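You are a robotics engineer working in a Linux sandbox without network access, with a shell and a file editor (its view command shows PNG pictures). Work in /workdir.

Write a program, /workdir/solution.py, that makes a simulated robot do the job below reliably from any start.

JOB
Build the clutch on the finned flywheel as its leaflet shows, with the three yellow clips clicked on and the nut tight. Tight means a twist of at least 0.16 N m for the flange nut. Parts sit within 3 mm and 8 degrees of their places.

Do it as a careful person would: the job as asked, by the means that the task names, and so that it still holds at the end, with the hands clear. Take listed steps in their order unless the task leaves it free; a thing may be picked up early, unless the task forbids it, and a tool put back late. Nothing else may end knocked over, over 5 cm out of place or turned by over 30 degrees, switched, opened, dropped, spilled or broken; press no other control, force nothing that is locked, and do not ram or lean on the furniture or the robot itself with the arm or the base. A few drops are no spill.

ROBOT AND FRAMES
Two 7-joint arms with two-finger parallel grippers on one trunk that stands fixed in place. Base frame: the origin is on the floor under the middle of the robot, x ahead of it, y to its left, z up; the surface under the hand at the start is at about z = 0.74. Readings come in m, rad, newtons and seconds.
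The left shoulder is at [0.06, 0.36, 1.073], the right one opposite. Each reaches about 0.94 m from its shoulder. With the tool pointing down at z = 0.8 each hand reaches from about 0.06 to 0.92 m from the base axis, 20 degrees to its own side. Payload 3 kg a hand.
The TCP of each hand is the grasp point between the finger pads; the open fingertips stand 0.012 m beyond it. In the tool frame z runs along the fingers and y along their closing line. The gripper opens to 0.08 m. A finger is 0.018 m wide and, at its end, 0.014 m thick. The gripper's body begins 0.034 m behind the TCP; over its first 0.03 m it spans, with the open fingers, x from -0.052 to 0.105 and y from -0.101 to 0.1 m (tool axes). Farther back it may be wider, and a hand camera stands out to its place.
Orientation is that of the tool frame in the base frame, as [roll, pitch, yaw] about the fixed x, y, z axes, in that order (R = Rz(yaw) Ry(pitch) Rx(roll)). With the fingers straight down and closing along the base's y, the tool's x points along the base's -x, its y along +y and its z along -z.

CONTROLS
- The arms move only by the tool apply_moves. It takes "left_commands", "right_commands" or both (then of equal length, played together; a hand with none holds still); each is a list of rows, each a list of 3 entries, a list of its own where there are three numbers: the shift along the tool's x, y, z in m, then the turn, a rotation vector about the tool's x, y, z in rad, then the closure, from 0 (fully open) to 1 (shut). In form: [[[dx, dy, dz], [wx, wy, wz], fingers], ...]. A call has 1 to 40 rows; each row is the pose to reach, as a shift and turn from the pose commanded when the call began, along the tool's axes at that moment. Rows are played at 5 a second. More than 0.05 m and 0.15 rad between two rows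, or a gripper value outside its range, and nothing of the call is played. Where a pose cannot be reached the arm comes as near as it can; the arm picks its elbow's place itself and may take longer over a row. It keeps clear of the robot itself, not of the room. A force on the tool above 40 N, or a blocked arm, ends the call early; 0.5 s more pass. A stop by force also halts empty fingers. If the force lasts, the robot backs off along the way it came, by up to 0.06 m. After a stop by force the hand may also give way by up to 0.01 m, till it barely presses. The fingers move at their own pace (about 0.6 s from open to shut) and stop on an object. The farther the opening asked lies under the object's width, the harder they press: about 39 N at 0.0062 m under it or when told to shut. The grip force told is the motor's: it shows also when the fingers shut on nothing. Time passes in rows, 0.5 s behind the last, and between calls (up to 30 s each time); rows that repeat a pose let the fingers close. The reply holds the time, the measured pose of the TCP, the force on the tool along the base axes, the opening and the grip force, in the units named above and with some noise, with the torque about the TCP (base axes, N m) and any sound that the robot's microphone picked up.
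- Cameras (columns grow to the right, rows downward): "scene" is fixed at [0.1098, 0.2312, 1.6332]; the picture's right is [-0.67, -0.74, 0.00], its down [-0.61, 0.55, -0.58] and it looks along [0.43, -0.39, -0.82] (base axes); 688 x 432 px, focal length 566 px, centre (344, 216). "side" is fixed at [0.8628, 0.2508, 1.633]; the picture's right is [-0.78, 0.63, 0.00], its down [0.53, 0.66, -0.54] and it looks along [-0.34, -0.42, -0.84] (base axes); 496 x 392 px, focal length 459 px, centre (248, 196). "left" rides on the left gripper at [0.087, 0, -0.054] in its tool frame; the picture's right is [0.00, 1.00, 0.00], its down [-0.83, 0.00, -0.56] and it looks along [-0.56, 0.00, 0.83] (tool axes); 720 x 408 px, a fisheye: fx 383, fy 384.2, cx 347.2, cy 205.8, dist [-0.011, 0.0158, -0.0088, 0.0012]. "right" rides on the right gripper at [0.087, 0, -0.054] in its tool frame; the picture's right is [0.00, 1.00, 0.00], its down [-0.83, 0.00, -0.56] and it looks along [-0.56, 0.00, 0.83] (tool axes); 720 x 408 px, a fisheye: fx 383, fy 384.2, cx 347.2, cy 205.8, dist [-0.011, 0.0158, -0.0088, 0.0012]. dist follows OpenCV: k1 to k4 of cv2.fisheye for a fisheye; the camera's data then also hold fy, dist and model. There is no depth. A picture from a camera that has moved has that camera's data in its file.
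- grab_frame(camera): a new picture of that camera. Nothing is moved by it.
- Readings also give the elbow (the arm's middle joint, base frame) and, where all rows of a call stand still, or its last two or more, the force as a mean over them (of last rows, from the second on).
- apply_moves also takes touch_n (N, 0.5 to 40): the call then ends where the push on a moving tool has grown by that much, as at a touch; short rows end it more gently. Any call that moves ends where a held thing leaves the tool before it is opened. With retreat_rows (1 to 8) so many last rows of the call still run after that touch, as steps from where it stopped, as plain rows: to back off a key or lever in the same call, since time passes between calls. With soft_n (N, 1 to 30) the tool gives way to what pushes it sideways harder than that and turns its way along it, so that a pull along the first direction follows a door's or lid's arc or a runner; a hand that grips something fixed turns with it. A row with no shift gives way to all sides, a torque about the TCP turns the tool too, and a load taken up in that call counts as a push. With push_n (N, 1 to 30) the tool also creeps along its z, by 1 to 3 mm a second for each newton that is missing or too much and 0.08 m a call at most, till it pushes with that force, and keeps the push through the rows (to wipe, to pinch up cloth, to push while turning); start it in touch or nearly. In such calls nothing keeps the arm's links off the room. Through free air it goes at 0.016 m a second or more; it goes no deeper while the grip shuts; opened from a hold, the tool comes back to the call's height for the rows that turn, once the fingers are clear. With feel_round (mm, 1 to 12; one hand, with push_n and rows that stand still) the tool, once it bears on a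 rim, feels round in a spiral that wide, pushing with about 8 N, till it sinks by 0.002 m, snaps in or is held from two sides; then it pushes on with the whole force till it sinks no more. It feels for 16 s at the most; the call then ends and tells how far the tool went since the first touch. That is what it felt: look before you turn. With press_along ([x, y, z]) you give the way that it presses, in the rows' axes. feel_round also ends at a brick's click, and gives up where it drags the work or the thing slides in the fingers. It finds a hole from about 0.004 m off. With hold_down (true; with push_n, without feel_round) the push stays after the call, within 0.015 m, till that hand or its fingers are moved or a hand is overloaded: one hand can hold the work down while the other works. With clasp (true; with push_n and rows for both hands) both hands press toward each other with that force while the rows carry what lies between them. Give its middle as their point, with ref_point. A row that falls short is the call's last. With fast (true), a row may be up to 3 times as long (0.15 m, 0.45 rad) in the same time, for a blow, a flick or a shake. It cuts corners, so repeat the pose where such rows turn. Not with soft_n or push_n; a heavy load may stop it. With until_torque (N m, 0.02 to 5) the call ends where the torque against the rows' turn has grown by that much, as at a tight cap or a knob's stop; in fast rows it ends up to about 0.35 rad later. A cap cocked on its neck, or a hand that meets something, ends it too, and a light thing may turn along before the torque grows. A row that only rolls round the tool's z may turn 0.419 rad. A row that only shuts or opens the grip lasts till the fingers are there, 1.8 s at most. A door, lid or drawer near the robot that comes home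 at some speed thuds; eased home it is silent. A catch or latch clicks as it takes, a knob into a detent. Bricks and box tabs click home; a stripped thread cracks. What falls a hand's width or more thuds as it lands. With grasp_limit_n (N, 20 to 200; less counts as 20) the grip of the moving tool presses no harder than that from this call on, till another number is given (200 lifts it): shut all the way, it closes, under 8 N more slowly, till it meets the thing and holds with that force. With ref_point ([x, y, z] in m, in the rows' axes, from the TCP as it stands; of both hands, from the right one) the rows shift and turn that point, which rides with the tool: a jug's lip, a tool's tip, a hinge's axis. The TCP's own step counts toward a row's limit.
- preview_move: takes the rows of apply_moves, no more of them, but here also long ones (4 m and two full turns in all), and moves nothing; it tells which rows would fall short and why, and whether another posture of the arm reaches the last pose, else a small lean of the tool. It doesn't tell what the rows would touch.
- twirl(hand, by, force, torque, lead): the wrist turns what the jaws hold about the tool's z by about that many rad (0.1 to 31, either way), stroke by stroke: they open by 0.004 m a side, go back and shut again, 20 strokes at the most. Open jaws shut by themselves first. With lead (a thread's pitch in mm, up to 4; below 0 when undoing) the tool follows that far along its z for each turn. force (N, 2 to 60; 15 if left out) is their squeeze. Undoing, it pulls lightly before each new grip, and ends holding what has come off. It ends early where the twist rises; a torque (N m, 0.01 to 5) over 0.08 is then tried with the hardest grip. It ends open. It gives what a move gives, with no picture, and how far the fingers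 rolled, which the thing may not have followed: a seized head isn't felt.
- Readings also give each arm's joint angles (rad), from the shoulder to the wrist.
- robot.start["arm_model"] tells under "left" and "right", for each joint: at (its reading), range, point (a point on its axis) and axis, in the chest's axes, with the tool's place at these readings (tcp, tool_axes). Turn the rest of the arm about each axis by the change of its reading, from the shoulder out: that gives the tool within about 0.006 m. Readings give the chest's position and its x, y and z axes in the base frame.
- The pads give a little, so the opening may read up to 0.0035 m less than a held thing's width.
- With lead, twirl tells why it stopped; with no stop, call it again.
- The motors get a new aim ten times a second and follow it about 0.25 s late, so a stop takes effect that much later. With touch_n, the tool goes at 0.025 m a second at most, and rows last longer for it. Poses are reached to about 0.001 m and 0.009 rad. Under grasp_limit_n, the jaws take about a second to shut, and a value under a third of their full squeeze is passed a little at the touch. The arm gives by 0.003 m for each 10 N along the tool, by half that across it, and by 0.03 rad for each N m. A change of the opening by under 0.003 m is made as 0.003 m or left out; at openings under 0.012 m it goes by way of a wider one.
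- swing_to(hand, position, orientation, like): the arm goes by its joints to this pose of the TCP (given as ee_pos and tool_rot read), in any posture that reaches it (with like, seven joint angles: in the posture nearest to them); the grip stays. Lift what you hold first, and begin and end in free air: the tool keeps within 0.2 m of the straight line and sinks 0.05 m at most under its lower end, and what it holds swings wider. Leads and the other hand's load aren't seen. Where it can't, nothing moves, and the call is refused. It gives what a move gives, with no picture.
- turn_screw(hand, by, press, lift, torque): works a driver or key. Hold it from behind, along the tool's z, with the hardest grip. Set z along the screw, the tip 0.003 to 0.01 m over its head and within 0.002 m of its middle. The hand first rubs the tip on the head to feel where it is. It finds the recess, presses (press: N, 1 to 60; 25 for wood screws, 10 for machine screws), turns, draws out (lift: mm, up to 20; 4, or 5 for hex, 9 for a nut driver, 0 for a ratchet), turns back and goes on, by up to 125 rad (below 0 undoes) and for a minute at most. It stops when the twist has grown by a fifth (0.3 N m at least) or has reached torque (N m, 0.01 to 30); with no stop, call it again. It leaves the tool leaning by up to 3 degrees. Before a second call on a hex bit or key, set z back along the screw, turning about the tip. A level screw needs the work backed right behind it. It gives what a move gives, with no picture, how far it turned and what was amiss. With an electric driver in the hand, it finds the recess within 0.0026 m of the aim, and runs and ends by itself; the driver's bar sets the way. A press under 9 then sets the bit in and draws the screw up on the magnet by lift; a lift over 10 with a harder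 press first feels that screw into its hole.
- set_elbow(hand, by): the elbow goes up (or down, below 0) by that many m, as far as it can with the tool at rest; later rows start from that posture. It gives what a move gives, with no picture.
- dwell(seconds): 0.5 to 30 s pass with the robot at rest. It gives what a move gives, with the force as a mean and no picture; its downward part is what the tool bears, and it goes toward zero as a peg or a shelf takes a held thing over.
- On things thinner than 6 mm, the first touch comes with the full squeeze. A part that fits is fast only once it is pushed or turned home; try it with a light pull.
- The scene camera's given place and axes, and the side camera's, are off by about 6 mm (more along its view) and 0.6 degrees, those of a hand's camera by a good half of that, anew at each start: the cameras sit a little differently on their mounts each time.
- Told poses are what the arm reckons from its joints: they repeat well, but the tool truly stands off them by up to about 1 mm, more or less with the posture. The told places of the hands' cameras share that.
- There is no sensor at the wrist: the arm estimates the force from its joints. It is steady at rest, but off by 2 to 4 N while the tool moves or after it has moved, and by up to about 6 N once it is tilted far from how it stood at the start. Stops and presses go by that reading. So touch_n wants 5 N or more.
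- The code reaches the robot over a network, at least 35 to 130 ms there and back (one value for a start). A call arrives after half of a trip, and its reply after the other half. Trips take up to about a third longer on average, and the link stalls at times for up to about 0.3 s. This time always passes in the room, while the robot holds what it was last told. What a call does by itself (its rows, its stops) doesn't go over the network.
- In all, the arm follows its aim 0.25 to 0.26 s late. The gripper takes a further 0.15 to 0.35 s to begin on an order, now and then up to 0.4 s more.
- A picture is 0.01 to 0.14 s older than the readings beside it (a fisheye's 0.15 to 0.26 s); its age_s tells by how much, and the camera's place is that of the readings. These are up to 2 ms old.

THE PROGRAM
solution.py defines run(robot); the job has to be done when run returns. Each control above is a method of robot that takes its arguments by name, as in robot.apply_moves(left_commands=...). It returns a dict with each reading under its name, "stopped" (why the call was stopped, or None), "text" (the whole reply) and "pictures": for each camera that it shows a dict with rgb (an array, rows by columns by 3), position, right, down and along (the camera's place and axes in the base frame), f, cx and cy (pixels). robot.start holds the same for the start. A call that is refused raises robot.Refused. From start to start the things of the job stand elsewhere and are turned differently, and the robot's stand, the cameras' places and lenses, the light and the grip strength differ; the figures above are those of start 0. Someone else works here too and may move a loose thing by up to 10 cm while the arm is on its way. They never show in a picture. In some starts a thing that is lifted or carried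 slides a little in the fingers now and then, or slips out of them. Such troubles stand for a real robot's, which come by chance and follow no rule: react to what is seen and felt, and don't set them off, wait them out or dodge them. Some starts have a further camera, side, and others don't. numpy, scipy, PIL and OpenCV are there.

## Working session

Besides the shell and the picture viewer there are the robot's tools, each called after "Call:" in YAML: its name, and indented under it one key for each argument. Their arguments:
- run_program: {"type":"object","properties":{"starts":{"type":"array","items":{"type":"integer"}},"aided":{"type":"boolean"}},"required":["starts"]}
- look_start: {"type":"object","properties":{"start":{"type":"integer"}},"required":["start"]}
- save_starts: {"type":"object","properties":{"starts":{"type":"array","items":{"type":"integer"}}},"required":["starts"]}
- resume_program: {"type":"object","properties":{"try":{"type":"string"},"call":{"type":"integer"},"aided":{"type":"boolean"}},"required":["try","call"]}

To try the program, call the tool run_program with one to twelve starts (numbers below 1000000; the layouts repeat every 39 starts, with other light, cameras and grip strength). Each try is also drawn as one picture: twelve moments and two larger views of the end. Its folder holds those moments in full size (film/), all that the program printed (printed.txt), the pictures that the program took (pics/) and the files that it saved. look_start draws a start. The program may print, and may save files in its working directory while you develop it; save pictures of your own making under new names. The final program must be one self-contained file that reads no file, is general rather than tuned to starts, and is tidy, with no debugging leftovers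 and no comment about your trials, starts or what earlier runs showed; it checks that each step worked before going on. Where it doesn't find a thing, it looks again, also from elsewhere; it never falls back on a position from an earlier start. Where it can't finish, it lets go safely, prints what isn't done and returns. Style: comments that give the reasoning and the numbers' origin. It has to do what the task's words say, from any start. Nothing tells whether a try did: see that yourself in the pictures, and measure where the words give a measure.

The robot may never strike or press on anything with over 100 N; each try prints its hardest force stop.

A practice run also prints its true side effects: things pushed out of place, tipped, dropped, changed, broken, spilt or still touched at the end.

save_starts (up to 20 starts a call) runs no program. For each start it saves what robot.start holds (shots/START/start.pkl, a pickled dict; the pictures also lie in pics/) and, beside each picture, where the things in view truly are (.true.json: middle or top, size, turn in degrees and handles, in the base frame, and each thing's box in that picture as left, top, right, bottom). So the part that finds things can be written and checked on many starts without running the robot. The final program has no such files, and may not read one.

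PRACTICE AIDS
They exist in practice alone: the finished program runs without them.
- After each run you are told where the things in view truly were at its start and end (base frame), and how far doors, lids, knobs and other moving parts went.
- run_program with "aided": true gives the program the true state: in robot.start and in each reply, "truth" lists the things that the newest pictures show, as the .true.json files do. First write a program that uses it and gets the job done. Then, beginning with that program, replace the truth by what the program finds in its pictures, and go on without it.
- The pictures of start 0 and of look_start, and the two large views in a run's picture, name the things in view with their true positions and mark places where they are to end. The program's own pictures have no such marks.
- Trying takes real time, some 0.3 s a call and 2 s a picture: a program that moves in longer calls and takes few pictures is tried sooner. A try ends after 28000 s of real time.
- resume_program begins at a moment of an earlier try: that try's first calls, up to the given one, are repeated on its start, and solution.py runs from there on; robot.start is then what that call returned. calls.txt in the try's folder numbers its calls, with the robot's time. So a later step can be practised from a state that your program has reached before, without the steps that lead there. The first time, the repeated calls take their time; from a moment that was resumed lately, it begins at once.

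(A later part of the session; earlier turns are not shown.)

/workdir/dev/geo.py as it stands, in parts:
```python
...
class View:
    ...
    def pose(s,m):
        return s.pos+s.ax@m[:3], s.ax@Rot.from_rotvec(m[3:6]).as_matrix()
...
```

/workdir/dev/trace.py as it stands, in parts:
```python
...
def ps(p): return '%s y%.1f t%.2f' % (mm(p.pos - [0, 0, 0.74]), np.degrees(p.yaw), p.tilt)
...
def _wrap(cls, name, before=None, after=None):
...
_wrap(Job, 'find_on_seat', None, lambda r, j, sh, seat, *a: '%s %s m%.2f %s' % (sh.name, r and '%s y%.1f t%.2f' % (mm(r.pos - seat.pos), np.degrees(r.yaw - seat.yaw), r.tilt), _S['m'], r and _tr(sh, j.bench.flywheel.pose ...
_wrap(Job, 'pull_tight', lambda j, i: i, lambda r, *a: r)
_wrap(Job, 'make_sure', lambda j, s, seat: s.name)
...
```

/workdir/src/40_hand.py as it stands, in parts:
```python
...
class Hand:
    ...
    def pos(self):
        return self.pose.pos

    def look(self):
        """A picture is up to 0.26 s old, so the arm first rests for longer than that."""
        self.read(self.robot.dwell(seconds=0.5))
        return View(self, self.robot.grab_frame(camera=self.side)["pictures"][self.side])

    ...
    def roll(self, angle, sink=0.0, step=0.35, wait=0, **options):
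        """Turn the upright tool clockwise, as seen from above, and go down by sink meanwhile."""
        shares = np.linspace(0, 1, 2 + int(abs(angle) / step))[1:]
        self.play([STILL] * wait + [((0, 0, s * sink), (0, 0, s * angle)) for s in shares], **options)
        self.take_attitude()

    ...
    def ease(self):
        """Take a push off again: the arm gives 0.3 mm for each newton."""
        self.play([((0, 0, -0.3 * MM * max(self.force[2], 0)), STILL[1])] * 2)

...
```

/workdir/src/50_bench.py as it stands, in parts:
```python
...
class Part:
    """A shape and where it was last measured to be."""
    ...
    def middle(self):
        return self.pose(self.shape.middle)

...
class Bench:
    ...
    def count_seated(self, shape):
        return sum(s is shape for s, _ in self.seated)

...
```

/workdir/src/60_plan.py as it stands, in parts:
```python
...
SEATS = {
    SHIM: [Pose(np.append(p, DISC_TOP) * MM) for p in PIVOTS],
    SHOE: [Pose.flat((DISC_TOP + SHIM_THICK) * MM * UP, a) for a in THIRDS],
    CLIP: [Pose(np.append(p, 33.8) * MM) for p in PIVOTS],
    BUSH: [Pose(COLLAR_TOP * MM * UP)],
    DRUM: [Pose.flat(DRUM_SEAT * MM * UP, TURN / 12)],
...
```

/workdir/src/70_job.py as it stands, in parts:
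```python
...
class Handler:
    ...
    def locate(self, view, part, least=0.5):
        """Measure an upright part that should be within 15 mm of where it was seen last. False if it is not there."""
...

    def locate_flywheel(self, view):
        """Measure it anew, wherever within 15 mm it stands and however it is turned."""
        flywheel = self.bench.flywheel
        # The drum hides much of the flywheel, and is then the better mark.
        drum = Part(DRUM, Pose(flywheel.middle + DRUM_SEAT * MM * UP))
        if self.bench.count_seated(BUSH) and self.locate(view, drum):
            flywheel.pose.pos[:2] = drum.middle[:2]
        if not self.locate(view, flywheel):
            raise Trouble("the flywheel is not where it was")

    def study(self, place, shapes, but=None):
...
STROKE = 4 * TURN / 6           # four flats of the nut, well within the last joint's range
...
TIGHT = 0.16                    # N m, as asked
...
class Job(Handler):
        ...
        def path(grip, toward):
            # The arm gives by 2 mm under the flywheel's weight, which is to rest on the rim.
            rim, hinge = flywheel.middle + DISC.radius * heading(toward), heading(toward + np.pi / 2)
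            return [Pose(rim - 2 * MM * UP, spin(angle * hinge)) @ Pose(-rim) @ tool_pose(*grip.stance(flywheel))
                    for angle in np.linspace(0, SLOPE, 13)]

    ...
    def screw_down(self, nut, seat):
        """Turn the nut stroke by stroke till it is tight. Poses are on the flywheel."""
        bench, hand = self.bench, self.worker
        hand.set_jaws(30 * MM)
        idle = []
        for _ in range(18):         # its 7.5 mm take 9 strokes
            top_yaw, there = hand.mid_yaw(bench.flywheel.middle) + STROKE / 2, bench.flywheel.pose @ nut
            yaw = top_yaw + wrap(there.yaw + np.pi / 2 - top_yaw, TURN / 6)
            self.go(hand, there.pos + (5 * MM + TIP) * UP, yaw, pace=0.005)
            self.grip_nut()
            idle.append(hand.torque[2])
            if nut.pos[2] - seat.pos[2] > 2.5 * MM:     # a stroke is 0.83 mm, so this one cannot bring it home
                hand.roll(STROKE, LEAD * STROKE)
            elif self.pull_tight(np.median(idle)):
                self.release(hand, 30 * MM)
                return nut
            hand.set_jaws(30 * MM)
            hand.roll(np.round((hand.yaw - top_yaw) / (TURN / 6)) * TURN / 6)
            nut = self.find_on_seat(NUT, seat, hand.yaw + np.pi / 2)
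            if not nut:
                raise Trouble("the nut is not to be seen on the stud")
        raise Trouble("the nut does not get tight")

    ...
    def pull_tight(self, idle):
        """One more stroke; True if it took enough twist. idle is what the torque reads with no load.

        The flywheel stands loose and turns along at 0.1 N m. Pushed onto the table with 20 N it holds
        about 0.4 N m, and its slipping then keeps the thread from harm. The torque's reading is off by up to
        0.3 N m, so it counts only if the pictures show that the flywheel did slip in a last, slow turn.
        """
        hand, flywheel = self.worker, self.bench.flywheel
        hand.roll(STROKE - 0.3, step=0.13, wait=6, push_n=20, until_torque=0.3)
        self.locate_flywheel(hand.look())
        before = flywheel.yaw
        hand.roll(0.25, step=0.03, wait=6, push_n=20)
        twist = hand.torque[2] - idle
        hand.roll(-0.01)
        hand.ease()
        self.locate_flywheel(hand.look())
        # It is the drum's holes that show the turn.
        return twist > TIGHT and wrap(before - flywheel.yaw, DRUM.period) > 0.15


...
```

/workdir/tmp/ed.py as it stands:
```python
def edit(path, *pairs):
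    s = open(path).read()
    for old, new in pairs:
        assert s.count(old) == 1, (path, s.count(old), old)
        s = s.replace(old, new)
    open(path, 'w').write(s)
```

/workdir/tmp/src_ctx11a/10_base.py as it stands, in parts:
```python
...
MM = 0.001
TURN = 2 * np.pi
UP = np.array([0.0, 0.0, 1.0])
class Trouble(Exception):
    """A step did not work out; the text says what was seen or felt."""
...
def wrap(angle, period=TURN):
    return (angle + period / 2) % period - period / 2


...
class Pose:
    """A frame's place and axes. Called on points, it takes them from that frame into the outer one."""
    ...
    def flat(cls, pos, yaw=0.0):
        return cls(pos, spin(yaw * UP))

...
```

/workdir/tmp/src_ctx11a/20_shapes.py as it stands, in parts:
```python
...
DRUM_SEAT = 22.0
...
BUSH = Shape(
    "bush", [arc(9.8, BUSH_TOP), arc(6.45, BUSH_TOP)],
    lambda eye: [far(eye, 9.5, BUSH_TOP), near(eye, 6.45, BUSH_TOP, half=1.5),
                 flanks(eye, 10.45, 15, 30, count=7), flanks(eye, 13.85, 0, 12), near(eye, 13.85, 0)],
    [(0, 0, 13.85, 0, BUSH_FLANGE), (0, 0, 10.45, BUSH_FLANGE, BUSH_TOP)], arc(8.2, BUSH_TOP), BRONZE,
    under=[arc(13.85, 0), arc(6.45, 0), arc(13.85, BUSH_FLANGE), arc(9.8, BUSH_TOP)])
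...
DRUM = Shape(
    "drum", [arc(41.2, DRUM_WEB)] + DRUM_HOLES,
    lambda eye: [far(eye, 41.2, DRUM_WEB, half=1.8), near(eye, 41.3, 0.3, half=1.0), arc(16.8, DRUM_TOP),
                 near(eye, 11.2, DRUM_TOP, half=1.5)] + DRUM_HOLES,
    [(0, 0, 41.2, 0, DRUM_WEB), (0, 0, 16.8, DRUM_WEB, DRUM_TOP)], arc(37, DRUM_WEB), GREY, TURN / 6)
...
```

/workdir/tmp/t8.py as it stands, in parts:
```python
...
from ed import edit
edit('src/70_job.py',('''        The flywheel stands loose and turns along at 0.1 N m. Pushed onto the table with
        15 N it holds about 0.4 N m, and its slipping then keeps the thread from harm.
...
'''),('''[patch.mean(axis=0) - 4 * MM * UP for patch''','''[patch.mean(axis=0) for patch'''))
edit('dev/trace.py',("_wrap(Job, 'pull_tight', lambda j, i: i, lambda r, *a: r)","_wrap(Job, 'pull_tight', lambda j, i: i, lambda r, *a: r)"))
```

```bash
cd /workdir && cp -r src tmp/src_ctx12a && cat > tmp/e1.py <<'EOF'
import sys; sys.path.insert(0,'tmp')
from ed import edit
edit('src/70_job.py',
('''    def locate_flywheel(self, view):
        """Measure it anew, wherever within 15 mm it stands and however it is turned."""
        flywheel = self.bench.flywheel
        # The drum hides much of the flywheel, and is then the better mark.
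        drum = Part(DRUM, Pose(flywheel.middle + DRUM_SEAT * MM * UP))
        if self.bench.count_seated(BUSH) and self.locate(view, drum):
            flywheel.pose.pos[:2] = drum.middle[:2]
        if not self.locate(view, flywheel):
            raise Trouble("the flywheel is not where it was")
''','''    def locate_by_drum(self, view):
        """The drum hides much of the flywheel, and is then the better mark. Returns it, or None if it is not seen."""
        flywheel, seat = self.bench.flywheel, dict(self.bench.seated).get(DRUM, SEATS[DRUM][0])
        drum = Part(DRUM, flywheel.pose @ seat)
        if self.bench.count_seated(BUSH) and self.locate(view, drum):
            turn = (drum.yaw - seat.yaw) if self.bench.count_seated(DRUM) else flywheel.yaw
            flywheel.pose = Pose.flat(np.append(drum.middle[:2], flywheel.middle[2]), turn)
            return drum

    def locate_flywheel(self, view):
        """Measure it anew, wherever within 15 mm it stands and however it is turned."""
        self.locate_by_drum(view)
        if not self.locate(view, self.bench.flywheel):
            raise Trouble("the flywheel is not where it was")
'''),
('''            hand.roll(np.round((hand.yaw - top_yaw) / (TURN / 6)) * TURN / 6)
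''','''            # What is left of a push would sink the fingertips onto the drum's hub as they turn back.
            hand.roll(np.round((hand.yaw - top_yaw) / (TURN / 6)) * TURN / 6, -4 * MM)
'''),
('''        The flywheel stands loose and turns along at 0.1 N m. Pushed onto the table with 20 N it holds
        about 0.4 N m, and its slipping then keeps the thread from harm. The torque's reading is off by up to
        0.3 N m, so it counts only if the pictures show that the flywheel did slip in a last, slow turn.
        """
        hand, flywheel = self.worker, self.bench.flywheel
        hand.roll(STROKE - 0.3, step=0.13, wait=6, push_n=20, until_torque=0.3)
        self.locate_flywheel(hand.look())
        before = flywheel.yaw
        hand.roll(0.25, step=0.03, wait=6, push_n=20)
        twist = hand.torque[2] - idle
        hand.roll(-0.01)
        hand.ease()
        self.locate_flywheel(hand.look())
        # It is the drum's holes that show the turn.
        return twist > TIGHT and wrap(before - flywheel.yaw, DRUM.period) > 0.15
''','''        The flywheel stands loose and turns along at 0.1 N m. Pushed onto the table with 16 N it holds
        about 0.35 N m, and its slipping then keeps the thread from harm. The torque's reading is off by up to
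        0.3 N m, so it counts only if the pictures show that the flywheel did slip in a last, slow turn.
        """
        hand = self.worker
        hand.roll(STROKE - 0.3, step=0.13, wait=6, push_n=16, until_torque=0.3)
        before = self.locate_by_drum(hand.look())
        hand.roll(0.25, step=0.03, wait=6, push_n=16)
        twist = hand.torque[2] - idle
        hand.roll(-0.01)
        hand.ease()
        after = self.locate_by_drum(hand.look())
        # The drum's holes show its turn to 0.01 rad. The pads and the arm take up to half of the hand's turn.
        return bool(before and after and twist > TIGHT and wrap(before.yaw - after.yaw, DRUM.period) > 0.09)
'''))
EOF
python3 tmp/e1.py; sed -n 1,32p src/60_plan.py; sed -n 272,280p src/50_bench.py; grep -n "def turn_to_match" -A14 src/30_vision.py; grep -n "def search" -A45 src/30_vision.py
```

```text
# ---------------------------------------------------------------------------
# Choosing grips and places
# ---------------------------------------------------------------------------

ALL_ROUND = np.arange(24) * TURN / 24
# Leaning gains reach, or room at a wall. With the fingertips 2 mm over the table, the gripper's
# body stays 5 mm clear of it at the one end of this range, and the camera at the other.
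LEANS = (-0.8, -0.7, -0.6, -0.45, -0.3, -0.15, 0.0, 0.15, 0.3, 0.4)

# A shoe is held end to end, from its pivot boss to the far corner of its lining:
# only there do the fingers fit in between its neighbours on the flywheel.
SHOE_GRIP = (20.6, 17.05, 5.5)

# The places on the flywheel, in the leaflet's order. A clip that has clicked covers the top 5.8 mm of its pivot.
# The leaflet's view from above shows the drum's holes 30 degrees from the pivots. The nut bears on the bush.
SEATS = {
    SHIM: [Pose(np.append(p, DISC_TOP) * MM) for p in PIVOTS],
    SHOE: [Pose.flat((DISC_TOP + SHIM_THICK) * MM * UP, a) for a in THIRDS],
    CLIP: [Pose(np.append(p, 33.8) * MM) for p in PIVOTS],
    BUSH: [Pose(COLLAR_TOP * MM * UP)],
    DRUM: [Pose.flat(DRUM_SEAT * MM * UP, TURN / 12)],
    NUT: [Pose((COLLAR_TOP + BUSH_TOP) * MM * UP)],
}


class Hold:
    """A way to hold a part, in its own frame and in mm.

    point    where the middle between the fingertips goes
    turns    the tool's yaws that it allows
            height[last:, j] = np.minimum(1.8 * (grid[last:, j, 0] - grid[last, j, 0]), TALL)
        # Only the tops and the steep faces are kept, as points 15 mm apart. Places to put things keep 50 mm from them.
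        foot = ndimage.minimum_filter(height, 3)
        self.fixtures = np.vstack([(grid + (height - drop)[..., None] * UP)[(height - drop > foot) & (height > 0)]
                                   for drop in np.arange(0, TALL, 0.015)])
        self.bare = grid[::2, ::2][ndimage.binary_erosion(top, iterations=10)[::2, ::2]]
        if self.top is None and not any(map(self.missing, KIT)):
            self.top, self.first_spots = spatial.KDTree(grid[top][:, :2]), self.spots
241:def turn_to_match(views, shape, pose):
242-    """Try a round part's turn in steps of 2 degrees, for its pins or holes."""
243-    return likeliest(views, shape, [Pose.flat(pose.pos, yaw) for yaw in np.arange(0, shape.period, np.radians(2))])
244-
245-
246-def pad_edges(view):
247-    """Straight edges of the black finger pads: a target fixed to the tool (mm, as pictured).
248-
249-    They run so that the pad lies on the same side of each.
250-    """
251-    half, edges = view.opening / 2 / MM, []
252-    for s in (1, -1):
253-        ends = [[(9, s * (half + 2), 9.4), (9, s * (half + 9.5), 9.4)],
254-                [(9, s * (half + 9.15), 9), (9, s * (half + 9.15), -5)],
255-                [(-9, s * (half + 8), -5.45), (-9, s * (half + 1), -5.45)]]
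207:def search(view, shape, centre, half, step, most=8):
208-    """Level poses of a part within half of centre, as (score, pose), best first.
209-
210-    The picture is redrawn as seen from above at the height of the part's top
211-    face, where that face has the same outline wherever it lies. Edges are
212-    compared by direction alone, as glare can make a dark part a bright one.
213-    """
214-    size = fft.next_fast_len(int(2 * (half + shape.radius) / step) + 4)
215-    offsets = (np.arange(size) - size // 2) * step
216-    x, y = np.meshgrid(centre[0] + offsets, centre[1] + offsets, indexing="ij")
217-    pixels = view.project(np.stack([x, y, np.full_like(x, centre[2] + shape.face[0, 2])], axis=-1))
218-    above = cv2.GaussianBlur(view.sample(view.image, pixels), (0, 0), 0.8)
219-    slope = cv2.Sobel(above, -1, 0, 1, scale=1 / 8) + 1j * cv2.Sobel(above, -1, 1, 0, scale=1 / 8)
220-    field = (slope ** 2).sum(axis=2)      # squaring makes opposite directions equal
221-    # Any edge well above the grain, 0.04, counts alike.
222-    field *= ndimage.binary_erosion(view.shows(pixels), iterations=2) / (abs(field) + 0.04 ** 2)
223-    spectrum = fft.fft2(field.astype(np.complex64))
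224-    # From one turn to the next, the part's rim moves by 2.5 steps, which the blur bridges.
225-    turns = max(1, int(shape.period * shape.radius / (2.5 * step)))
226-    best, best_yaw = np.zeros((size, size)), np.zeros((size, size))
227-    for yaw in np.arange(turns) * shape.period / turns:
228-        edges = moved(shape.face - np.r_[shape.middle, 0, 0, 0], Pose.flat((0, 0, 0), yaw))
229-        pattern = np.zeros((size, size), np.complex64)
230-        np.add.at(pattern, tuple(np.round(edges[:, :2].T / step).astype(int)), -(edges[:, 3] + 1j * edges[:, 4]) ** 2)
231-        score = fft.ifft2(spectrum * fft.fft2(pattern).conj()).real / len(edges)
232-        best_yaw[score > best] = yaw
233-        best = np.maximum(best, score)
234-    best[np.maximum(abs(x - centre[0]), abs(y - centre[1])) > half] = 0
235-    # The score is about the share of the outline that shows; a quarter makes a place worth a fit.
236-    peaks = np.argwhere((best > 0.25) & (best == ndimage.maximum_filter(best, int(shape.radius / step) | 1)))
237-    peaks = sorted(map(tuple, peaks), key=lambda p: -best[p])[:most]
238-    return [(best[p], Pose.flat((x[p], y[p], centre[2]), best_yaw[p]) @ Pose(-shape.middle)) for p in peaks]
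239-
240-
241-def turn_to_match(views, shape, pose):
242-    """Try a round part's turn in steps of 2 degrees, for its pins or holes."""
243-    return likeliest(views, shape, [Pose.flat(pose.pos, yaw) for yaw in np.arange(0, shape.period, np.radians(2))])
244-
245-
246-def pad_edges(view):
247-    """Straight edges of the black finger pads: a target fixed to the tool (mm, as pictured).
248-
249-    They run so that the pad lies on the same side of each.
250-    """
251-    half, edges = view.opening / 2 / MM, []
252-    for s in (1, -1):
```

```bash
cd /workdir && grep -n "def locate_by_drum" -A16 src/70_job.py && grep -n "def pull_tight" -A20 src/70_job.py && awk 'length>120' src/*.py; python3 - <<'EOF'
import sys; sys.path.insert(0,'tmp')
from ed import edit
edit('dev/trace.py', ("_wrap(Job, 'pull_tight',", "_wrap(Handler, 'locate_by_drum', None, lambda r, j, v: r and ps(j.bench.flywheel.pose))\n_wrap(Job, 'pull_tight',"))
EOF
dev/build.sh dev/trace.py tmp/pat.py && echo built
```

```text
193:    def locate_by_drum(self, view):
194-        """The drum hides much of the flywheel, and is then the better mark. Returns it, or None if it is not seen."""
195-        flywheel, seat = self.bench.flywheel, dict(self.bench.seated).get(DRUM, SEATS[DRUM][0])
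196-        drum = Part(DRUM, flywheel.pose @ seat)
197-        if self.bench.count_seated(BUSH) and self.locate(view, drum):
198-            turn = (drum.yaw - seat.yaw) if self.bench.count_seated(DRUM) else flywheel.yaw
199-            flywheel.pose = Pose.flat(np.append(drum.middle[:2], flywheel.middle[2]), turn)
200-            return drum
201-
202-    def locate_flywheel(self, view):
203-        """Measure it anew, wherever within 15 mm it stands and however it is turned."""
204-        self.locate_by_drum(view)
205-        if not self.locate(view, self.bench.flywheel):
206-            raise Trouble("the flywheel is not where it was")
207-
208-    def study(self, place, shapes, but=None):
209-        """Picture a place from three sides. Returns a part of one of these shapes that lies there, or None."""
798:    def pull_tight(self, idle):
799-        """One more stroke; True if it took enough twist. idle is what the torque reads with no load.
800-
801-        The flywheel stands loose and turns along at 0.1 N m. Pushed onto the table with 16 N it holds
802-        about 0.35 N m, and its slipping then keeps the thread from harm. The torque's reading is off by up to
803-        0.3 N m, so it counts only if the pictures show that the flywheel did slip in a last, slow turn.
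804-        """
805-        hand = self.worker
806-        hand.roll(STROKE - 0.3, step=0.13, wait=6, push_n=16, until_torque=0.3)
807-        before = self.locate_by_drum(hand.look())
808-        hand.roll(0.25, step=0.03, wait=6, push_n=16)
809-        twist = hand.torque[2] - idle
810-        hand.roll(-0.01)
811-        hand.ease()
812-        after = self.locate_by_drum(hand.look())
813-        # The drum's holes show its turn to 0.01 rad. The pads and the arm take up to half of the hand's turn.
814-        return bool(before and after and twist > TIGHT and wrap(before.yaw - after.yaw, DRUM.period) > 0.09)
815-
816-
817-def run(robot):
818-    """Build the clutch, or say what is not done; either way end with the hands empty and clear."""
built
```

Call:
run_program:
  starts: [113,126,133,135,138,147,148,149,150,151,152,153]

```text
start 113: the program ran to its end; ended at 1467 s after 1113 calls; force stops 0; side effects: none; picture: runs/050_start113/film.png
truly, at the start (base frame, m): finned flywheel middle [0.64, -0.267, 0.776], turned 51.0 degrees; copper shim middle [0.745, 0.036, 0.756], turned -90.0 degrees; clutch shoe middle [0.783, -0.137, 0.746], turned -146.0 degrees; copper shim middle [0.745, -0.01, 0.756], turned -90.0 degrees; clutch shoe middle [0.663, -0.106, 0.746], turned -151.0 degrees; copper shim middle [0.745, -0.056, 0.756], turned -90.0 degrees; clutch shoe middle [0.677, -0.028, 0.746], turned 131.0 degrees; bronze bush middle [0.87, -0.192, 0.756], turned 16.0 degrees; clutch drum middle [0.847, -0.496, 0.76], turned -104.0 degrees; pivot clip middle [0.773, -0.363, 0.744], turned -7.0 degrees; pivot clip middle [0.807, -0.196, 0.744], turned -123.0 degrees; pivot clip middle [0.814, -0.296, 0.744], turned -58.0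 degrees; flange nut middle [0.891, -0.113, 0.747], turned -147.0 degrees; valve cap middle [0.745, 0.231, 0.751], turned -90.0 degrees; valve cap middle [0.745, 0.303, 0.751], turned -90.0 degrees; inlet strainer middle [0.83, 0.27, 0.766], turned -90.0 degrees
truly, at the end (base frame, m): finned flywheel middle [0.651, -0.268, 0.776], turned 29.0 degrees; copper shim middle [0.637, -0.29, 0.761], turned -47.0 degrees; clutch shoe middle [0.653, -0.291, 0.768], turned -122.0 degrees; copper shim middle [0.638, -0.246, 0.761], turned -151.0 degrees; clutch shoe middle [0.63, -0.26, 0.768], turned 120.0 degrees; copper shim middle [0.676, -0.268, 0.761], turned 122.0 degrees; clutch shoe middle [0.669, -0.255, 0.768], turned -1.0 degrees; bronze bush middle [0.651, -0.268, 0.786], turned -58.0 degrees; clutch drum middle [0.651, -0.268, 0.782], turned -93.0 degrees; pivot clip middle [0.676, -0.269, 0.778], turned -160.0 degrees; pivot clip middle [0.638, -0.29, 0.778], turned -7.0 degrees; pivot clip middle [0.638, -0.246, 0.778], turned -147.0 degrees; flange nut middle [0.651, -0.268, 0.809], turned -71.0 degrees
Setback 1: the shim has left the fingers.
Putting it back, as the shoe has slid in the fingers.
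Putting it back, as the shoe has slid in the fingers.
Setback 2: the clip has left the fingers.
Setback 3: the right hand did not get where it was sent.
Setback 4: the right hand did not get where it was sent.
Setback 5: the right hand did not get where it was sent.
Putting it back, as the drum has slid in the fingers.
The clutch is built.

start 126: the program ran to its end; ended at 1011 s after 784 calls; force stops 0; side effects: none; picture: runs/050_start126/film.png
truly, at the start (base frame, m): finned flywheel middle [0.784, -0.006, 0.776], turned 155.0 degrees; copper shim middle [0.645, 0.086, 0.756], turned -90.0 degrees; clutch shoe middle [0.501, -0.026, 0.746], turned -177.0 degrees; copper shim middle [0.645, 0.04, 0.756], turned -90.0 degrees; clutch shoe middle [0.714, 0.198, 0.746], turned 178.0 degrees; copper shim middle [0.645, -0.006, 0.756], turned -90.0 degrees; clutch shoe middle [0.575, 0.118, 0.746], turned -118.0 degrees; bronze bush middle [0.751, -0.313, 0.756], turned -3.0 degrees; clutch drum middle [0.6, -0.371, 0.76], turned -106.0 degrees; pivot clip middle [0.81, -0.298, 0.744], turned 117.0 degrees; pivot clip middle [0.63, -0.157, 0.744], turned 58.0 degrees; pivot clip middle [0.514, -0.25, 0.744], turned -86.0 degrees; flange nut middle [0.629, -0.104, 0.747], turned 101.0 degrees; valve cap middle [0.645, 0.281, 0.751], turned -90.0 degrees; valve cap middle [0.645, 0.353, 0.751], turned -90.0 degrees; inlet strainer middle [0.73, 0.32, 0.766], turned -90.0 degrees
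truly, at the end (base frame, m): finned flywheel middle [0.737, -0.049, 0.776], turned 134.0 degrees; copper shim middle [0.719, -0.067, 0.761], turned -45.0 degrees; clutch shoe middle [0.734, -0.072, 0.768], turned -136.0 degrees; copper shim middle [0.731, -0.025, 0.761], turned -143.0 degrees; clutch shoe middle [0.758, -0.041, 0.768], turned -16.0 degrees; copper shim middle [0.762, -0.057, 0.761], turned 97.0 degrees; clutch shoe middle [0.72, -0.036, 0.768], turned 105.0 degrees; bronze bush middle [0.737, -0.049, 0.786], turned 3.0 degrees; clutch drum middle [0.738, -0.049, 0.782], turned -95.0 degrees; pivot clip middle [0.731, -0.025, 0.778], turned -5.0 degrees; pivot clip middle [0.762, -0.057, 0.778], turned 146.0 degrees; flange nut middle [0.737, -0.049, 0.809], turned -121.0 degrees; valve cap middle [0.645, 0.353, 0.751], turned -90.0 degrees; valve cap middle [0.645, 0.425, 0.751], turned -90.0 degrees; valve cap middle [0.645, 0.281, 0.751], turned -90.0 degrees
Setback 1: the flywheel has left the fingers.
Setback 2: the clip has left the fingers.
Putting it back, as the clip has slid in the fingers.
Putting it back, as the clip has slid in the fingers.
Putting it back, as the nut has slid in the fingers.
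The clutch is built.

start 133: the program ran to its end; ended at 884 s after 661 calls; force stops 1, the hardest at 225 N; side effects: none; picture: runs/050_start133/film.png
truly, at the start (base frame, m): finned flywheel middle [0.624, -0.105, 0.776], turned 78.0 degrees; copper shim middle [0.695, 0.086, 0.756], turned -90.0 degrees; clutch shoe middle [0.602, 0.03, 0.746], turned 125.0 degrees; copper shim middle [0.697, 0.054, 0.747], turned -90.0 degrees; clutch shoe middle [0.628, 0.128, 0.746], turned 78.0 degrees; copper shim middle [0.696, 0.009, 0.747], turned -82.0 degrees; clutch shoe middle [0.634, -0.209, 0.746], turned 95.0 degrees; bronze bush middle [0.735, -0.262, 0.756], turned -123.0 degrees; clutch drum middle [0.873, -0.415, 0.76], turned 120.0 degrees; pivot clip middle [0.686, -0.301, 0.744], turned 28.0 degrees; pivot clip middle [0.841, -0.094, 0.744], turned -50.0 degrees; pivot clip middle [0.769, -0.175, 0.744], turned -69.0 degrees; flange nut middle [0.663, -0.365, 0.747], turned 90.0 degrees; valve cap middle [0.695, 0.281, 0.751], turned -90.0 degrees
truly, at the end (base frame, m): finned flywheel middle [0.641, -0.106, 0.776], turned 48.0 degrees; copper shim middle [0.665, -0.098, 0.761], turned 89.0 degrees; clutch shoe middle [0.651, -0.127, 0.768], turned -102.0 degrees; clutch shoe middle [0.654, -0.087, 0.768], turned 18.0 degrees; copper shim middle [0.622, -0.09, 0.761], turned 162.0 degrees; clutch shoe middle [0.619, -0.105, 0.768], turned 140.0 degrees; bronze bush middle [0.641, -0.106, 0.786], turned -144.0 degrees; clutch drum middle [0.642, -0.106, 0.782], turned 108.0 degrees; pivot clip middle [0.636, -0.131, 0.778], turned 106.0 degrees; pivot clip middle [0.665, -0.098, 0.778], turned 107.0 degrees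; pivot clip middle [0.622, -0.089, 0.778], turned -148.0 degrees; flange nut middle [0.641, -0.106, 0.809], turned -8.0 degrees; valve cap middle [0.695, 0.353, 0.751], turned -90.0 degrees; valve cap middle [0.695, 0.425, 0.751], turned -90.0 degrees; valve cap middle [0.695, 0.281, 0.751], turned -90.0 degrees
Setback 1: the jaws closed to 0.0 mm on the shim.
The clutch is built.

start 135: the program ran to its end; ended at 370 s after 293 calls; force stops 0; side effects: none; picture: runs/050_start135/film.png
truly, at the start (base frame, m): finned flywheel middle [0.564, -0.081, 0.776], turned 23.0 degrees; copper shim middle [0.695, 0.086, 0.756], turned -90.0 degrees; clutch shoe middle [0.866, -0.159, 0.746], turned -159.0 degrees; copper shim middle [0.691, 0.029, 0.751], turned -96.0 degrees; clutch shoe middle [0.589, 0.115, 0.746], turned -10.0 degrees; copper shim middle [0.695, -0.006, 0.756], turned -90.0 degrees; clutch shoe middle [0.861, 0.09, 0.746], turned -175.0 degrees; bronze bush middle [0.746, -0.313, 0.756], turned 180.0 degrees; clutch drum middle [0.581, -0.298, 0.76], turned -108.0 degrees; pivot clip middle [0.668, -0.159, 0.744], turned -108.0 degrees; pivot clip middle [0.738, -0.106, 0.744], turned 30.0 degrees; pivot clip middle [0.657, -0.393, 0.744], turned 5.0 degrees; flange nut middle [0.722, -0.414, 0.747], turned -140.0 degrees; valve cap middle [0.695, 0.281, 0.751], turned -90.0 degrees; valve cap middle [0.695, 0.353, 0.751], turned -90.0 degrees; inlet strainer middle [0.78, 0.32, 0.766], turned -90.0 degrees
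truly, at the end (base frame, m): finned flywheel middle [0.563, -0.081, 0.776], turned 24.0 degrees; copper shim middle [0.548, -0.101, 0.761], turned -36.0 degrees; clutch shoe middle [0.564, -0.104, 0.768], turned -126.0 degrees; copper shim middle [0.588, -0.084, 0.761], turned -29.0 degrees; clutch shoe middle [0.543, -0.07, 0.768], turned 112.0 degrees; copper shim middle [0.553, -0.057, 0.761], turned -156.0 degrees; clutch shoe middle [0.449, -0.13, 0.746], turned -56.0 degrees; bronze bush middle [0.746, -0.313, 0.756], turned 180.0 degrees; clutch drum middle [0.581, -0.298, 0.76], turned -108.0 degrees; pivot clip middle [0.668, -0.159, 0.744], turned -108.0 degrees; pivot clip middle [0.738, -0.106, 0.744], turned 30.0 degrees; pivot clip middle [0.657, -0.393, 0.744], turned 5.0 degrees; flange nut middle [0.722, -0.414, 0.747], turned -140.0 degrees
Setback 1: the left hand did not get where it was sent.
Setback 2: the left hand did not get where it was sent.
Setback 3: the left hand did not get where it was sent.
Setback 4: the left hand did not get where it was sent.
Setback 5: the left hand did not get where it was sent.
Setback 6: the left hand did not get where it was sent.
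Setback 7: the left hand did not get where it was sent.
Given up, as the left hand did not get where it was sent. Not done: 1 x shoe, 3 x clip, 1 x bush, 1 x drum, 1 x nut.
While drawing back: the left hand did not get where it was sent.

start 138: the program ran to its end; ended at 912 s after 666 calls; force stops 0; side effects: none; picture: runs/050_start138/film.png
truly, at the start (base frame, m): finned flywheel middle [0.73, -0.159, 0.776], turned -83.0 degrees; copper shim middle [0.645, 0.086, 0.756], turned -90.0 degrees; clutch shoe middle [0.653, 0.178, 0.746], turned -92.0 degrees; copper shim middle [0.645, 0.04, 0.756], turned -90.0 degrees; clutch shoe middle [0.558, -0.156, 0.746], turned -140.0 degrees; copper shim middle [0.645, -0.006, 0.756], turned -90.0 degrees; clutch shoe middle [0.556, -0.066, 0.746], turned -27.0 degrees; bronze bush middle [0.756, -0.026, 0.756], turned 177.0 degrees; clutch drum middle [0.752, -0.304, 0.76], turned -8.0 degrees; pivot clip middle [0.668, -0.408, 0.744], turned 163.0 degrees; pivot clip middle [0.486, -0.134, 0.744], turned 40.0 degrees; pivot clip middle [0.533, -0.363, 0.744], turned 8.0 degrees; flange nut middle [0.896, -0.375, 0.747], turned 41.0 degrees; valve cap middle [0.645, 0.281, 0.751], turned -90.0 degrees; inlet strainer middle [0.73, 0.32, 0.766], turned -90.0 degrees; air chamber middle [0.81, 0.32, 0.777], turned -90.0 degrees
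truly, at the end (base frame, m): finned flywheel middle [0.722, -0.15, 0.776], turned -98.0 degrees; clutch shoe middle [0.742, -0.138, 0.768], turned -8.0 degrees; clutch shoe middle [0.703, -0.138, 0.768], turned 112.0 degrees; clutch shoe middle [0.722, -0.172, 0.768], turned -128.0 degrees; bronze bush middle [0.722, -0.15, 0.786], turned 162.0 degrees; clutch drum middle [0.723, -0.15, 0.782], turned -39.0 degrees; pivot clip middle [0.747, -0.154, 0.778], turned -174.0 degrees; flange nut middle [0.722, -0.15, 0.809], turned 116.0 degrees; valve cap middle [0.645, 0.353, 0.751], turned -90.0 degrees; valve cap middle [0.645, 0.425, 0.751], turned -90.0 degrees; valve cap middle [0.645, 0.281, 0.751], turned -90.0 degrees
Setback 1: the shoe is not where it was.
Setback 2: the right hand did not get where it was sent.
The clutch is built.

start 147: the program ran to its end; ended at 825 s after 644 calls; force stops 0; side effects: none; picture: runs/050_start147/film.png
truly, at the start (base frame, m): finned flywheel middle [0.681, -0.138, 0.776], turned 102.0 degrees; copper shim middle [0.595, 0.086, 0.756], turned -90.0 degrees; clutch shoe middle [0.675, 0.044, 0.746], turned -85.0 degrees; copper shim middle [0.595, 0.04, 0.756], turned -90.0 degrees; clutch shoe middle [0.645, 0.181, 0.746], turned -31.0 degrees; copper shim middle [0.595, -0.006, 0.756], turned -90.0 degrees; clutch shoe middle [0.583, -0.101, 0.746], turned -90.0 degrees; bronze bush middle [0.604, -0.265, 0.756], turned -148.0 degrees; clutch drum middle [0.541, -0.377, 0.76], turned 147.0 degrees; pivot clip middle [0.592, -0.208, 0.744], turned 85.0 degrees; pivot clip middle [0.565, -0.048, 0.744], turned -20.0 degrees; pivot clip middle [0.526, -0.14, 0.744], turned -80.0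 degrees; flange nut middle [0.706, -0.276, 0.747], turned -88.0 degrees; valve cap middle [0.595, 0.281, 0.751], turned -90.0 degrees; inlet strainer middle [0.68, 0.32, 0.766], turned -90.0 degrees; air chamber middle [0.76, 0.32, 0.777], turned -90.0 degrees
truly, at the end (base frame, m): finned flywheel middle [0.694, -0.137, 0.776], turned 75.0 degrees; clutch shoe middle [0.673, -0.146, 0.768], turned 165.0 degrees; clutch shoe middle [0.712, -0.151, 0.768], turned -74.0 degrees; clutch shoe middle [0.697, -0.115, 0.768], turned 44.0 degrees; bronze bush middle [0.694, -0.137, 0.786], turned -171.0 degrees; clutch drum middle [0.695, -0.137, 0.782], turned 135.0 degrees; flange nut middle [0.694, -0.137, 0.809], turned -65.0 degrees; valve cap middle [0.595, 0.353, 0.751], turned -90.0 degrees; valve cap middle [0.595, 0.425, 0.751], turned -90.0 degrees; valve cap middle [0.595, 0.281, 0.751], turned -90.0 degrees; inlet strainer middle [0.68, 0.32, 0.766], turned -90.0 degrees; sealing ring middle [0.68, 0.415, 0.757], turned -90.0 degrees
Setback 1: the shim would not go on.
The clutch is built.

start 148: the program ran to its end; ended at 755 s after 576 calls; force stops 0; side effects: none; picture: runs/050_start148/film.png
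truly, at the start (base frame, m): finned flywheel middle [0.535, -0.126, 0.776], turned 69.0 degrees; copper shim middle [0.595, 0.086, 0.756], turned -90.0 degrees; clutch shoe middle [0.777, -0.257, 0.746], turned 50.0 degrees; copper shim middle [0.595, 0.04, 0.756], turned -90.0 degrees; clutch shoe middle [0.463, 0.035, 0.746], turned 154.0 degrees; copper shim middle [0.595, -0.006, 0.756], turned -90.0 degrees; clutch shoe middle [0.728, 0.038, 0.746], turned 91.0 degrees; bronze bush middle [0.65, -0.076, 0.756], turned -108.0 degrees; clutch drum middle [0.502, -0.367, 0.76], turned 161.0 degrees; pivot clip middle [0.663, -0.396, 0.744], turned -174.0 degrees; pivot clip middle [0.68, -0.345, 0.744], turned -30.0 degrees; pivot clip middle [0.591, -0.318, 0.744], turned 100.0 degrees; flange nut middle [0.646, -0.143, 0.747], turned -6.0 degrees; valve cap middle [0.595, 0.281, 0.751], turned -90.0 degrees; valve cap middle [0.595, 0.353, 0.751], turned -90.0 degrees; inlet strainer middle [0.68, 0.32, 0.766], turned -90.0 degrees
truly, at the end (base frame, m): finned flywheel middle [0.554, -0.124, 0.776], turned 37.0 degrees; clutch shoe middle [0.56, -0.146, 0.768], turned -113.0 degrees; copper shim middle [0.539, -0.103, 0.761], turned -142.0 degrees; clutch shoe middle [0.533, -0.118, 0.768], turned 128.0 degrees; copper shim middle [0.58, -0.12, 0.761], turned 97.0 degrees; clutch shoe middle [0.57, -0.108, 0.768], turned 8.0 degrees; bronze bush middle [0.555, -0.124, 0.786], turned -172.0 degrees; clutch drum middle [0.555, -0.124, 0.782], turned 156.0 degrees; pivot clip middle [0.544, -0.147, 0.778], turned -103.0 degrees; pivot clip middle [0.539, -0.103, 0.778], turned -128.0 degrees; pivot clip middle [0.579, -0.121, 0.778], turned -61.0 degrees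; flange nut middle [0.554, -0.124, 0.809], turned -5.0 degrees; valve cap middle [0.595, 0.353, 0.751], turned -90.0 degrees; valve cap middle [0.595, 0.425, 0.751], turned -90.0 degrees; valve cap middle [0.595, 0.281, 0.751], turned -90.0 degrees; inlet strainer middle [0.68, 0.32, 0.766], turned -90.0 degrees
The clutch is built.

start 149: the program ran to its end; ended at 1040 s after 780 calls; force stops 0; side effects: none; picture: runs/050_start149/film.png
truly, at the start (base frame, m): finned flywheel middle [0.661, -0.128, 0.776], turned -45.0 degrees; copper shim middle [0.595, 0.086, 0.756], turned -90.0 degrees; clutch shoe middle [0.718, 0.067, 0.746], turned -46.0 degrees; copper shim middle [0.595, 0.04, 0.756], turned -90.0 degrees; clutch shoe middle [0.687, 0.202, 0.746], turned -74.0 degrees; copper shim middle [0.595, -0.006, 0.756], turned -90.0 degrees; clutch shoe middle [0.528, -0.03, 0.746], turned 170.0 degrees; bronze bush middle [0.766, -0.258, 0.756], turned -170.0 degrees; clutch drum middle [0.6, -0.378, 0.76], turned -120.0 degrees; pivot clip middle [0.734, -0.001, 0.744], turned -113.0 degrees; pivot clip middle [0.778, -0.216, 0.744], turned 158.0 degrees; pivot clip middle [0.662, -0.28, 0.744], turned 16.0 degrees; flange nut middle [0.79, -0.395, 0.747], turned 63.0 degrees; valve cap middle [0.595, 0.281, 0.751], turned -90.0 degrees
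truly, at the end (base frame, m): finned flywheel middle [0.679, -0.086, 0.776], turned -119.0 degrees; clutch shoe middle [0.702, -0.082, 0.768], turned -31.0 degrees; clutch shoe middle [0.671, -0.106, 0.768], turned -149.0 degrees; clutch shoe middle [0.665, -0.067, 0.768], turned 91.0 degrees; bronze bush middle [0.679, -0.086, 0.786], turned 144.0 degrees; clutch drum middle [0.679, -0.086, 0.782], turned -180.0 degrees; pivot clip middle [0.701, -0.098, 0.778], turned -138.0 degrees; flange nut middle [0.679, -0.086, 0.809], turned 132.0 degrees; valve cap middle [0.595, 0.353, 0.751], turned -90.0 degrees; valve cap middle [0.595, 0.425, 0.751], turned -90.0 degrees; valve cap middle [0.595, 0.281, 0.751], turned -90.0 degrees; inlet strainer middle [0.68, 0.32, 0.766], turned -90.0 degrees; sealing ring middle [0.68, 0.415, 0.757], turned -90.0 degrees
Setback 1: the shoe is not where it was.
Setback 2: the flywheel is not where it was.
The clutch is built.

start 150: the program ran to its end; ended at 755 s after 536 calls; force stops 0; side effects: none; picture: runs/050_start150/film.png
truly, at the start (base frame, m): finned flywheel middle [0.446, -0.098, 0.776], turned 86.0 degrees; copper shim middle [0.595, 0.086, 0.756], turned -90.0 degrees; clutch shoe middle [0.555, -0.33, 0.746], turned 44.0 degrees; copper shim middle [0.595, 0.04, 0.756], turned -90.0 degrees; clutch shoe middle [0.662, 0.009, 0.746], turned 157.0 degrees; copper shim middle [0.595, -0.006, 0.756], turned -90.0 degrees; clutch shoe middle [0.525, 0.141, 0.746], turned -100.0 degrees; bronze bush middle [0.772, -0.29, 0.756], turned 15.0 degrees; clutch drum middle [0.67, -0.282, 0.76], turned 46.0 degrees; pivot clip middle [0.716, -0.406, 0.744], turned -79.0 degrees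; pivot clip middle [0.542, -0.096, 0.744], turned -66.0 degrees; pivot clip middle [0.673, -0.15, 0.744], turned 47.0 degrees; flange nut middle [0.766, -0.007, 0.747], turned 96.0 degrees; valve cap middle [0.595, 0.281, 0.751], turned -90.0 degrees; inlet strainer middle [0.68, 0.32, 0.766], turned -90.0 degrees; valve cap middle [0.595, 0.353, 0.751], turned -90.0 degrees
truly, at the end (base frame, m): finned flywheel middle [0.452, -0.096, 0.776], turned 19.0 degrees; copper shim middle [0.477, -0.1, 0.761], turned 62.0 degrees; clutch shoe middle [0.472, -0.085, 0.768], turned -10.0 degrees; copper shim middle [0.435, -0.115, 0.761], turned -42.0 degrees; clutch shoe middle [0.433, -0.083, 0.768], turned 110.0 degrees; copper shim middle [0.443, -0.072, 0.761], turned -161.0 degrees; clutch shoe middle [0.45, -0.119, 0.768], turned -131.0 degrees; bronze bush middle [0.452, -0.096, 0.786], turned -17.0 degrees; clutch drum middle [0.453, -0.096, 0.782], turned 18.0 degrees; pivot clip middle [0.477, -0.101, 0.778], turned 86.0 degrees; pivot clip middle [0.444, -0.071, 0.778], turned 42.0 degrees; pivot clip middle [0.435, -0.115, 0.778], turned 51.0 degrees; flange nut middle [0.452, -0.096, 0.809], turned -35.0 degrees; valve cap middle [0.595, 0.353, 0.751], turned -90.0 degrees; valve cap middle [0.595, 0.425, 0.751], turned -90.0 degrees; valve cap middle [0.595, 0.281, 0.751], turned -90.0 degrees
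The clutch is built.

start 151: the program ran to its end; ended at 969 s after 735 calls; force stops 0; side effects: none; picture: runs/050_start151/film.png
truly, at the start (base frame, m): finned flywheel middle [0.491, -0.025, 0.776], turned 21.0 degrees; copper shim middle [0.595, 0.086, 0.756], turned -90.0 degrees; clutch shoe middle [0.702, 0.093, 0.746], turned -161.0 degrees; copper shim middle [0.595, 0.04, 0.756], turned -90.0 degrees; clutch shoe middle [0.817, 0.169, 0.746], turned -62.0 degrees; copper shim middle [0.595, -0.006, 0.756], turned -90.0 degrees; clutch shoe middle [0.443, 0.08, 0.746], turned -99.0 degrees; bronze bush middle [0.714, 0.023, 0.756], turned -155.0 degrees; clutch drum middle [0.537, -0.266, 0.76], turned 145.0 degrees; pivot clip middle [0.643, -0.307, 0.744], turned 124.0 degrees; pivot clip middle [0.658, -0.146, 0.744], turned -16.0 degrees; pivot clip middle [0.777, -0.056, 0.744], turned 50.0 degrees; flange nut middle [0.729, -0.208, 0.747], turned -153.0 degrees; valve cap middle [0.595, 0.281, 0.751], turned -90.0 degrees; inlet strainer middle [0.68, 0.32, 0.766], turned -90.0 degrees; valve cap middle [0.595, 0.353, 0.751], turned -90.0 degrees
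truly, at the end (base frame, m): finned flywheel middle [0.441, -0.026, 0.776], turned -15.0 degrees; clutch shoe middle [0.428, -0.044, 0.768], turned -164.0 degrees; clutch shoe middle [0.464, -0.028, 0.768], turned -45.0 degrees; clutch shoe middle [0.433, -0.005, 0.768], turned 74.0 degrees; bronze bush middle [0.442, -0.026, 0.786], turned -179.0 degrees; clutch drum middle [0.442, -0.026, 0.782], turned 164.0 degrees; pivot clip middle [0.417, -0.032, 0.778], turned -14.0 degrees; pivot clip middle [0.448, -0.001, 0.778], turned -22.0 degrees; flange nut middle [0.441, -0.026, 0.809], turned 10.0 degrees; valve cap middle [0.595, 0.353, 0.751], turned -90.0 degrees; valve cap middle [0.595, 0.425, 0.751], turned -90.0 degrees; valve cap middle [0.595, 0.281, 0.751], turned -90.0 degrees; inlet strainer middle [0.68, 0.32, 0.766], turned -90.0 degrees; sealing ring middle [0.68, 0.415, 0.757], turned -90.0 degrees
Setback 1: the pictures of the flywheel do not agree.
Setback 2: the shoe has left the fingers.
Setback 3: the jaws closed to 0.0 mm on the shoe.
The clutch is built.

start 152: the program ran to its end; ended at 992 s after 780 calls; force stops 0; side effects: none; picture: runs/050_start152/film.png
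truly, at the start (base frame, m): finned flywheel middle [0.64, -0.267, 0.776], turned 51.0 degrees; copper shim middle [0.745, 0.036, 0.756], turned -90.0 degrees; clutch shoe middle [0.783, -0.137, 0.746], turned -146.0 degrees; copper shim middle [0.745, -0.01, 0.756], turned -90.0 degrees; clutch shoe middle [0.663, -0.106, 0.746], turned -151.0 degrees; copper shim middle [0.745, -0.056, 0.756], turned -90.0 degrees; clutch shoe middle [0.677, -0.028, 0.746], turned 131.0 degrees; bronze bush middle [0.87, -0.192, 0.756], turned 16.0 degrees; clutch drum middle [0.847, -0.496, 0.76], turned -104.0 degrees; pivot clip middle [0.773, -0.363, 0.744], turned -7.0 degrees; pivot clip middle [0.807, -0.196, 0.744], turned -123.0 degrees; pivot clip middle [0.814, -0.296, 0.744], turned -58.0 degrees; flange nut middle [0.891, -0.113, 0.747], turned -147.0 degrees; valve cap middle [0.745, 0.231, 0.751], turned -90.0 degrees; valve cap middle [0.745, 0.303, 0.751], turned -90.0 degrees
truly, at the end (base frame, m): finned flywheel middle [0.65, -0.269, 0.776], turned 30.0 degrees; copper shim middle [0.638, -0.291, 0.761], turned -37.0 degrees; clutch shoe middle [0.653, -0.292, 0.768], turned -121.0 degrees; copper shim middle [0.638, -0.247, 0.761], turned -149.0 degrees; clutch shoe middle [0.63, -0.261, 0.768], turned 121.0 degrees; copper shim middle [0.676, -0.269, 0.761], turned 108.0 degrees; clutch shoe middle [0.669, -0.255, 0.768], turned 0.0 degrees; bronze bush middle [0.651, -0.269, 0.786], turned -58.0 degrees; clutch drum middle [0.652, -0.269, 0.782], turned -91.0 degrees; pivot clip middle [0.676, -0.269, 0.778], turned -159.0 degrees; pivot clip middle [0.638, -0.291, 0.778], turned -79.0 degrees; pivot clip middle [0.638, -0.247, 0.778], turned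 -149.0 degrees; flange nut middle [0.65, -0.269, 0.809], turned -71.0 degrees
Setback 1: the shim has left the fingers.
Setback 2: the shim has left the fingers.
Putting it back, as the bush has slid in the fingers.
The clutch is built.

start 153: the program ran to its end; ended at 1315 s after 1023 calls; force stops 0; side effects: none; picture: runs/050_start153/film.png
truly, at the start (base frame, m): finned flywheel middle [0.634, -0.139, 0.776], turned -54.0 degrees; copper shim middle [0.693, 0.063, 0.747], turned -95.0 degrees; clutch shoe middle [0.793, -0.024, 0.746], turned -133.0 degrees; copper shim middle [0.695, 0.04, 0.756], turned -90.0 degrees; clutch shoe middle [0.713, 0.151, 0.746], turned 35.0 degrees; copper shim middle [0.695, -0.006, 0.756], turned -90.0 degrees; clutch shoe middle [0.626, -0.01, 0.746], turned 114.0 degrees; bronze bush middle [0.797, -0.193, 0.756], turned -63.0 degrees; clutch drum middle [0.73, -0.308, 0.76], turned 105.0 degrees; pivot clip middle [0.878, -0.267, 0.744], turned 117.0 degrees; pivot clip middle [0.526, -0.186, 0.744], turned -12.0 degrees; pivot clip middle [0.761, -0.408, 0.744], turned -85.0 degrees; flange nut middle [0.846, -0.339, 0.747], turned 172.0 degrees; valve cap middle [0.695, 0.281, 0.751], turned -90.0 degrees; valve cap middle [0.695, 0.353, 0.751], turned -90.0 degrees; inlet strainer middle [0.78, 0.32, 0.766], turned -90.0 degrees
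truly, at the end (base frame, m): finned flywheel middle [0.646, -0.14, 0.776], turned -77.0 degrees; copper shim middle [0.638, -0.165, 0.761], turned -83.0 degrees; clutch shoe middle [0.624, -0.136, 0.768], turned 133.0 degrees; copper shim middle [0.629, -0.121, 0.761], turned -137.0 degrees; clutch shoe middle [0.654, -0.161, 0.768], turned -107.0 degrees; copper shim middle [0.671, -0.134, 0.761], turned 103.0 degrees; clutch shoe middle [0.661, -0.122, 0.768], turned 13.0 degrees; bronze bush middle [0.646, -0.14, 0.786], turned -121.0 degrees; clutch drum middle [0.647, -0.14, 0.782], turned 102.0 degrees; pivot clip middle [0.638, -0.164, 0.778], turned 143.0 degrees; pivot clip middle [0.671, -0.134, 0.778], turned 167.0 degrees; pivot clip middle [0.629, -0.121, 0.778], turned -103.0 degrees; flange nut middle [0.646, -0.14, 0.809], turned -61.0 degrees; valve cap middle [0.695, 0.353, 0.751], turned -90.0 degrees; valve cap middle [0.695, 0.425, 0.751], turned -90.0 degrees; valve cap middle [0.695, 0.281, 0.751], turned -90.0 degrees
Setback 1: the shim has left the fingers.
Setback 2: the shoe has left the fingers.
Setback 3: the bush has left the fingers.
Setback 4: the bush has left the fingers.
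The clutch is built.
```

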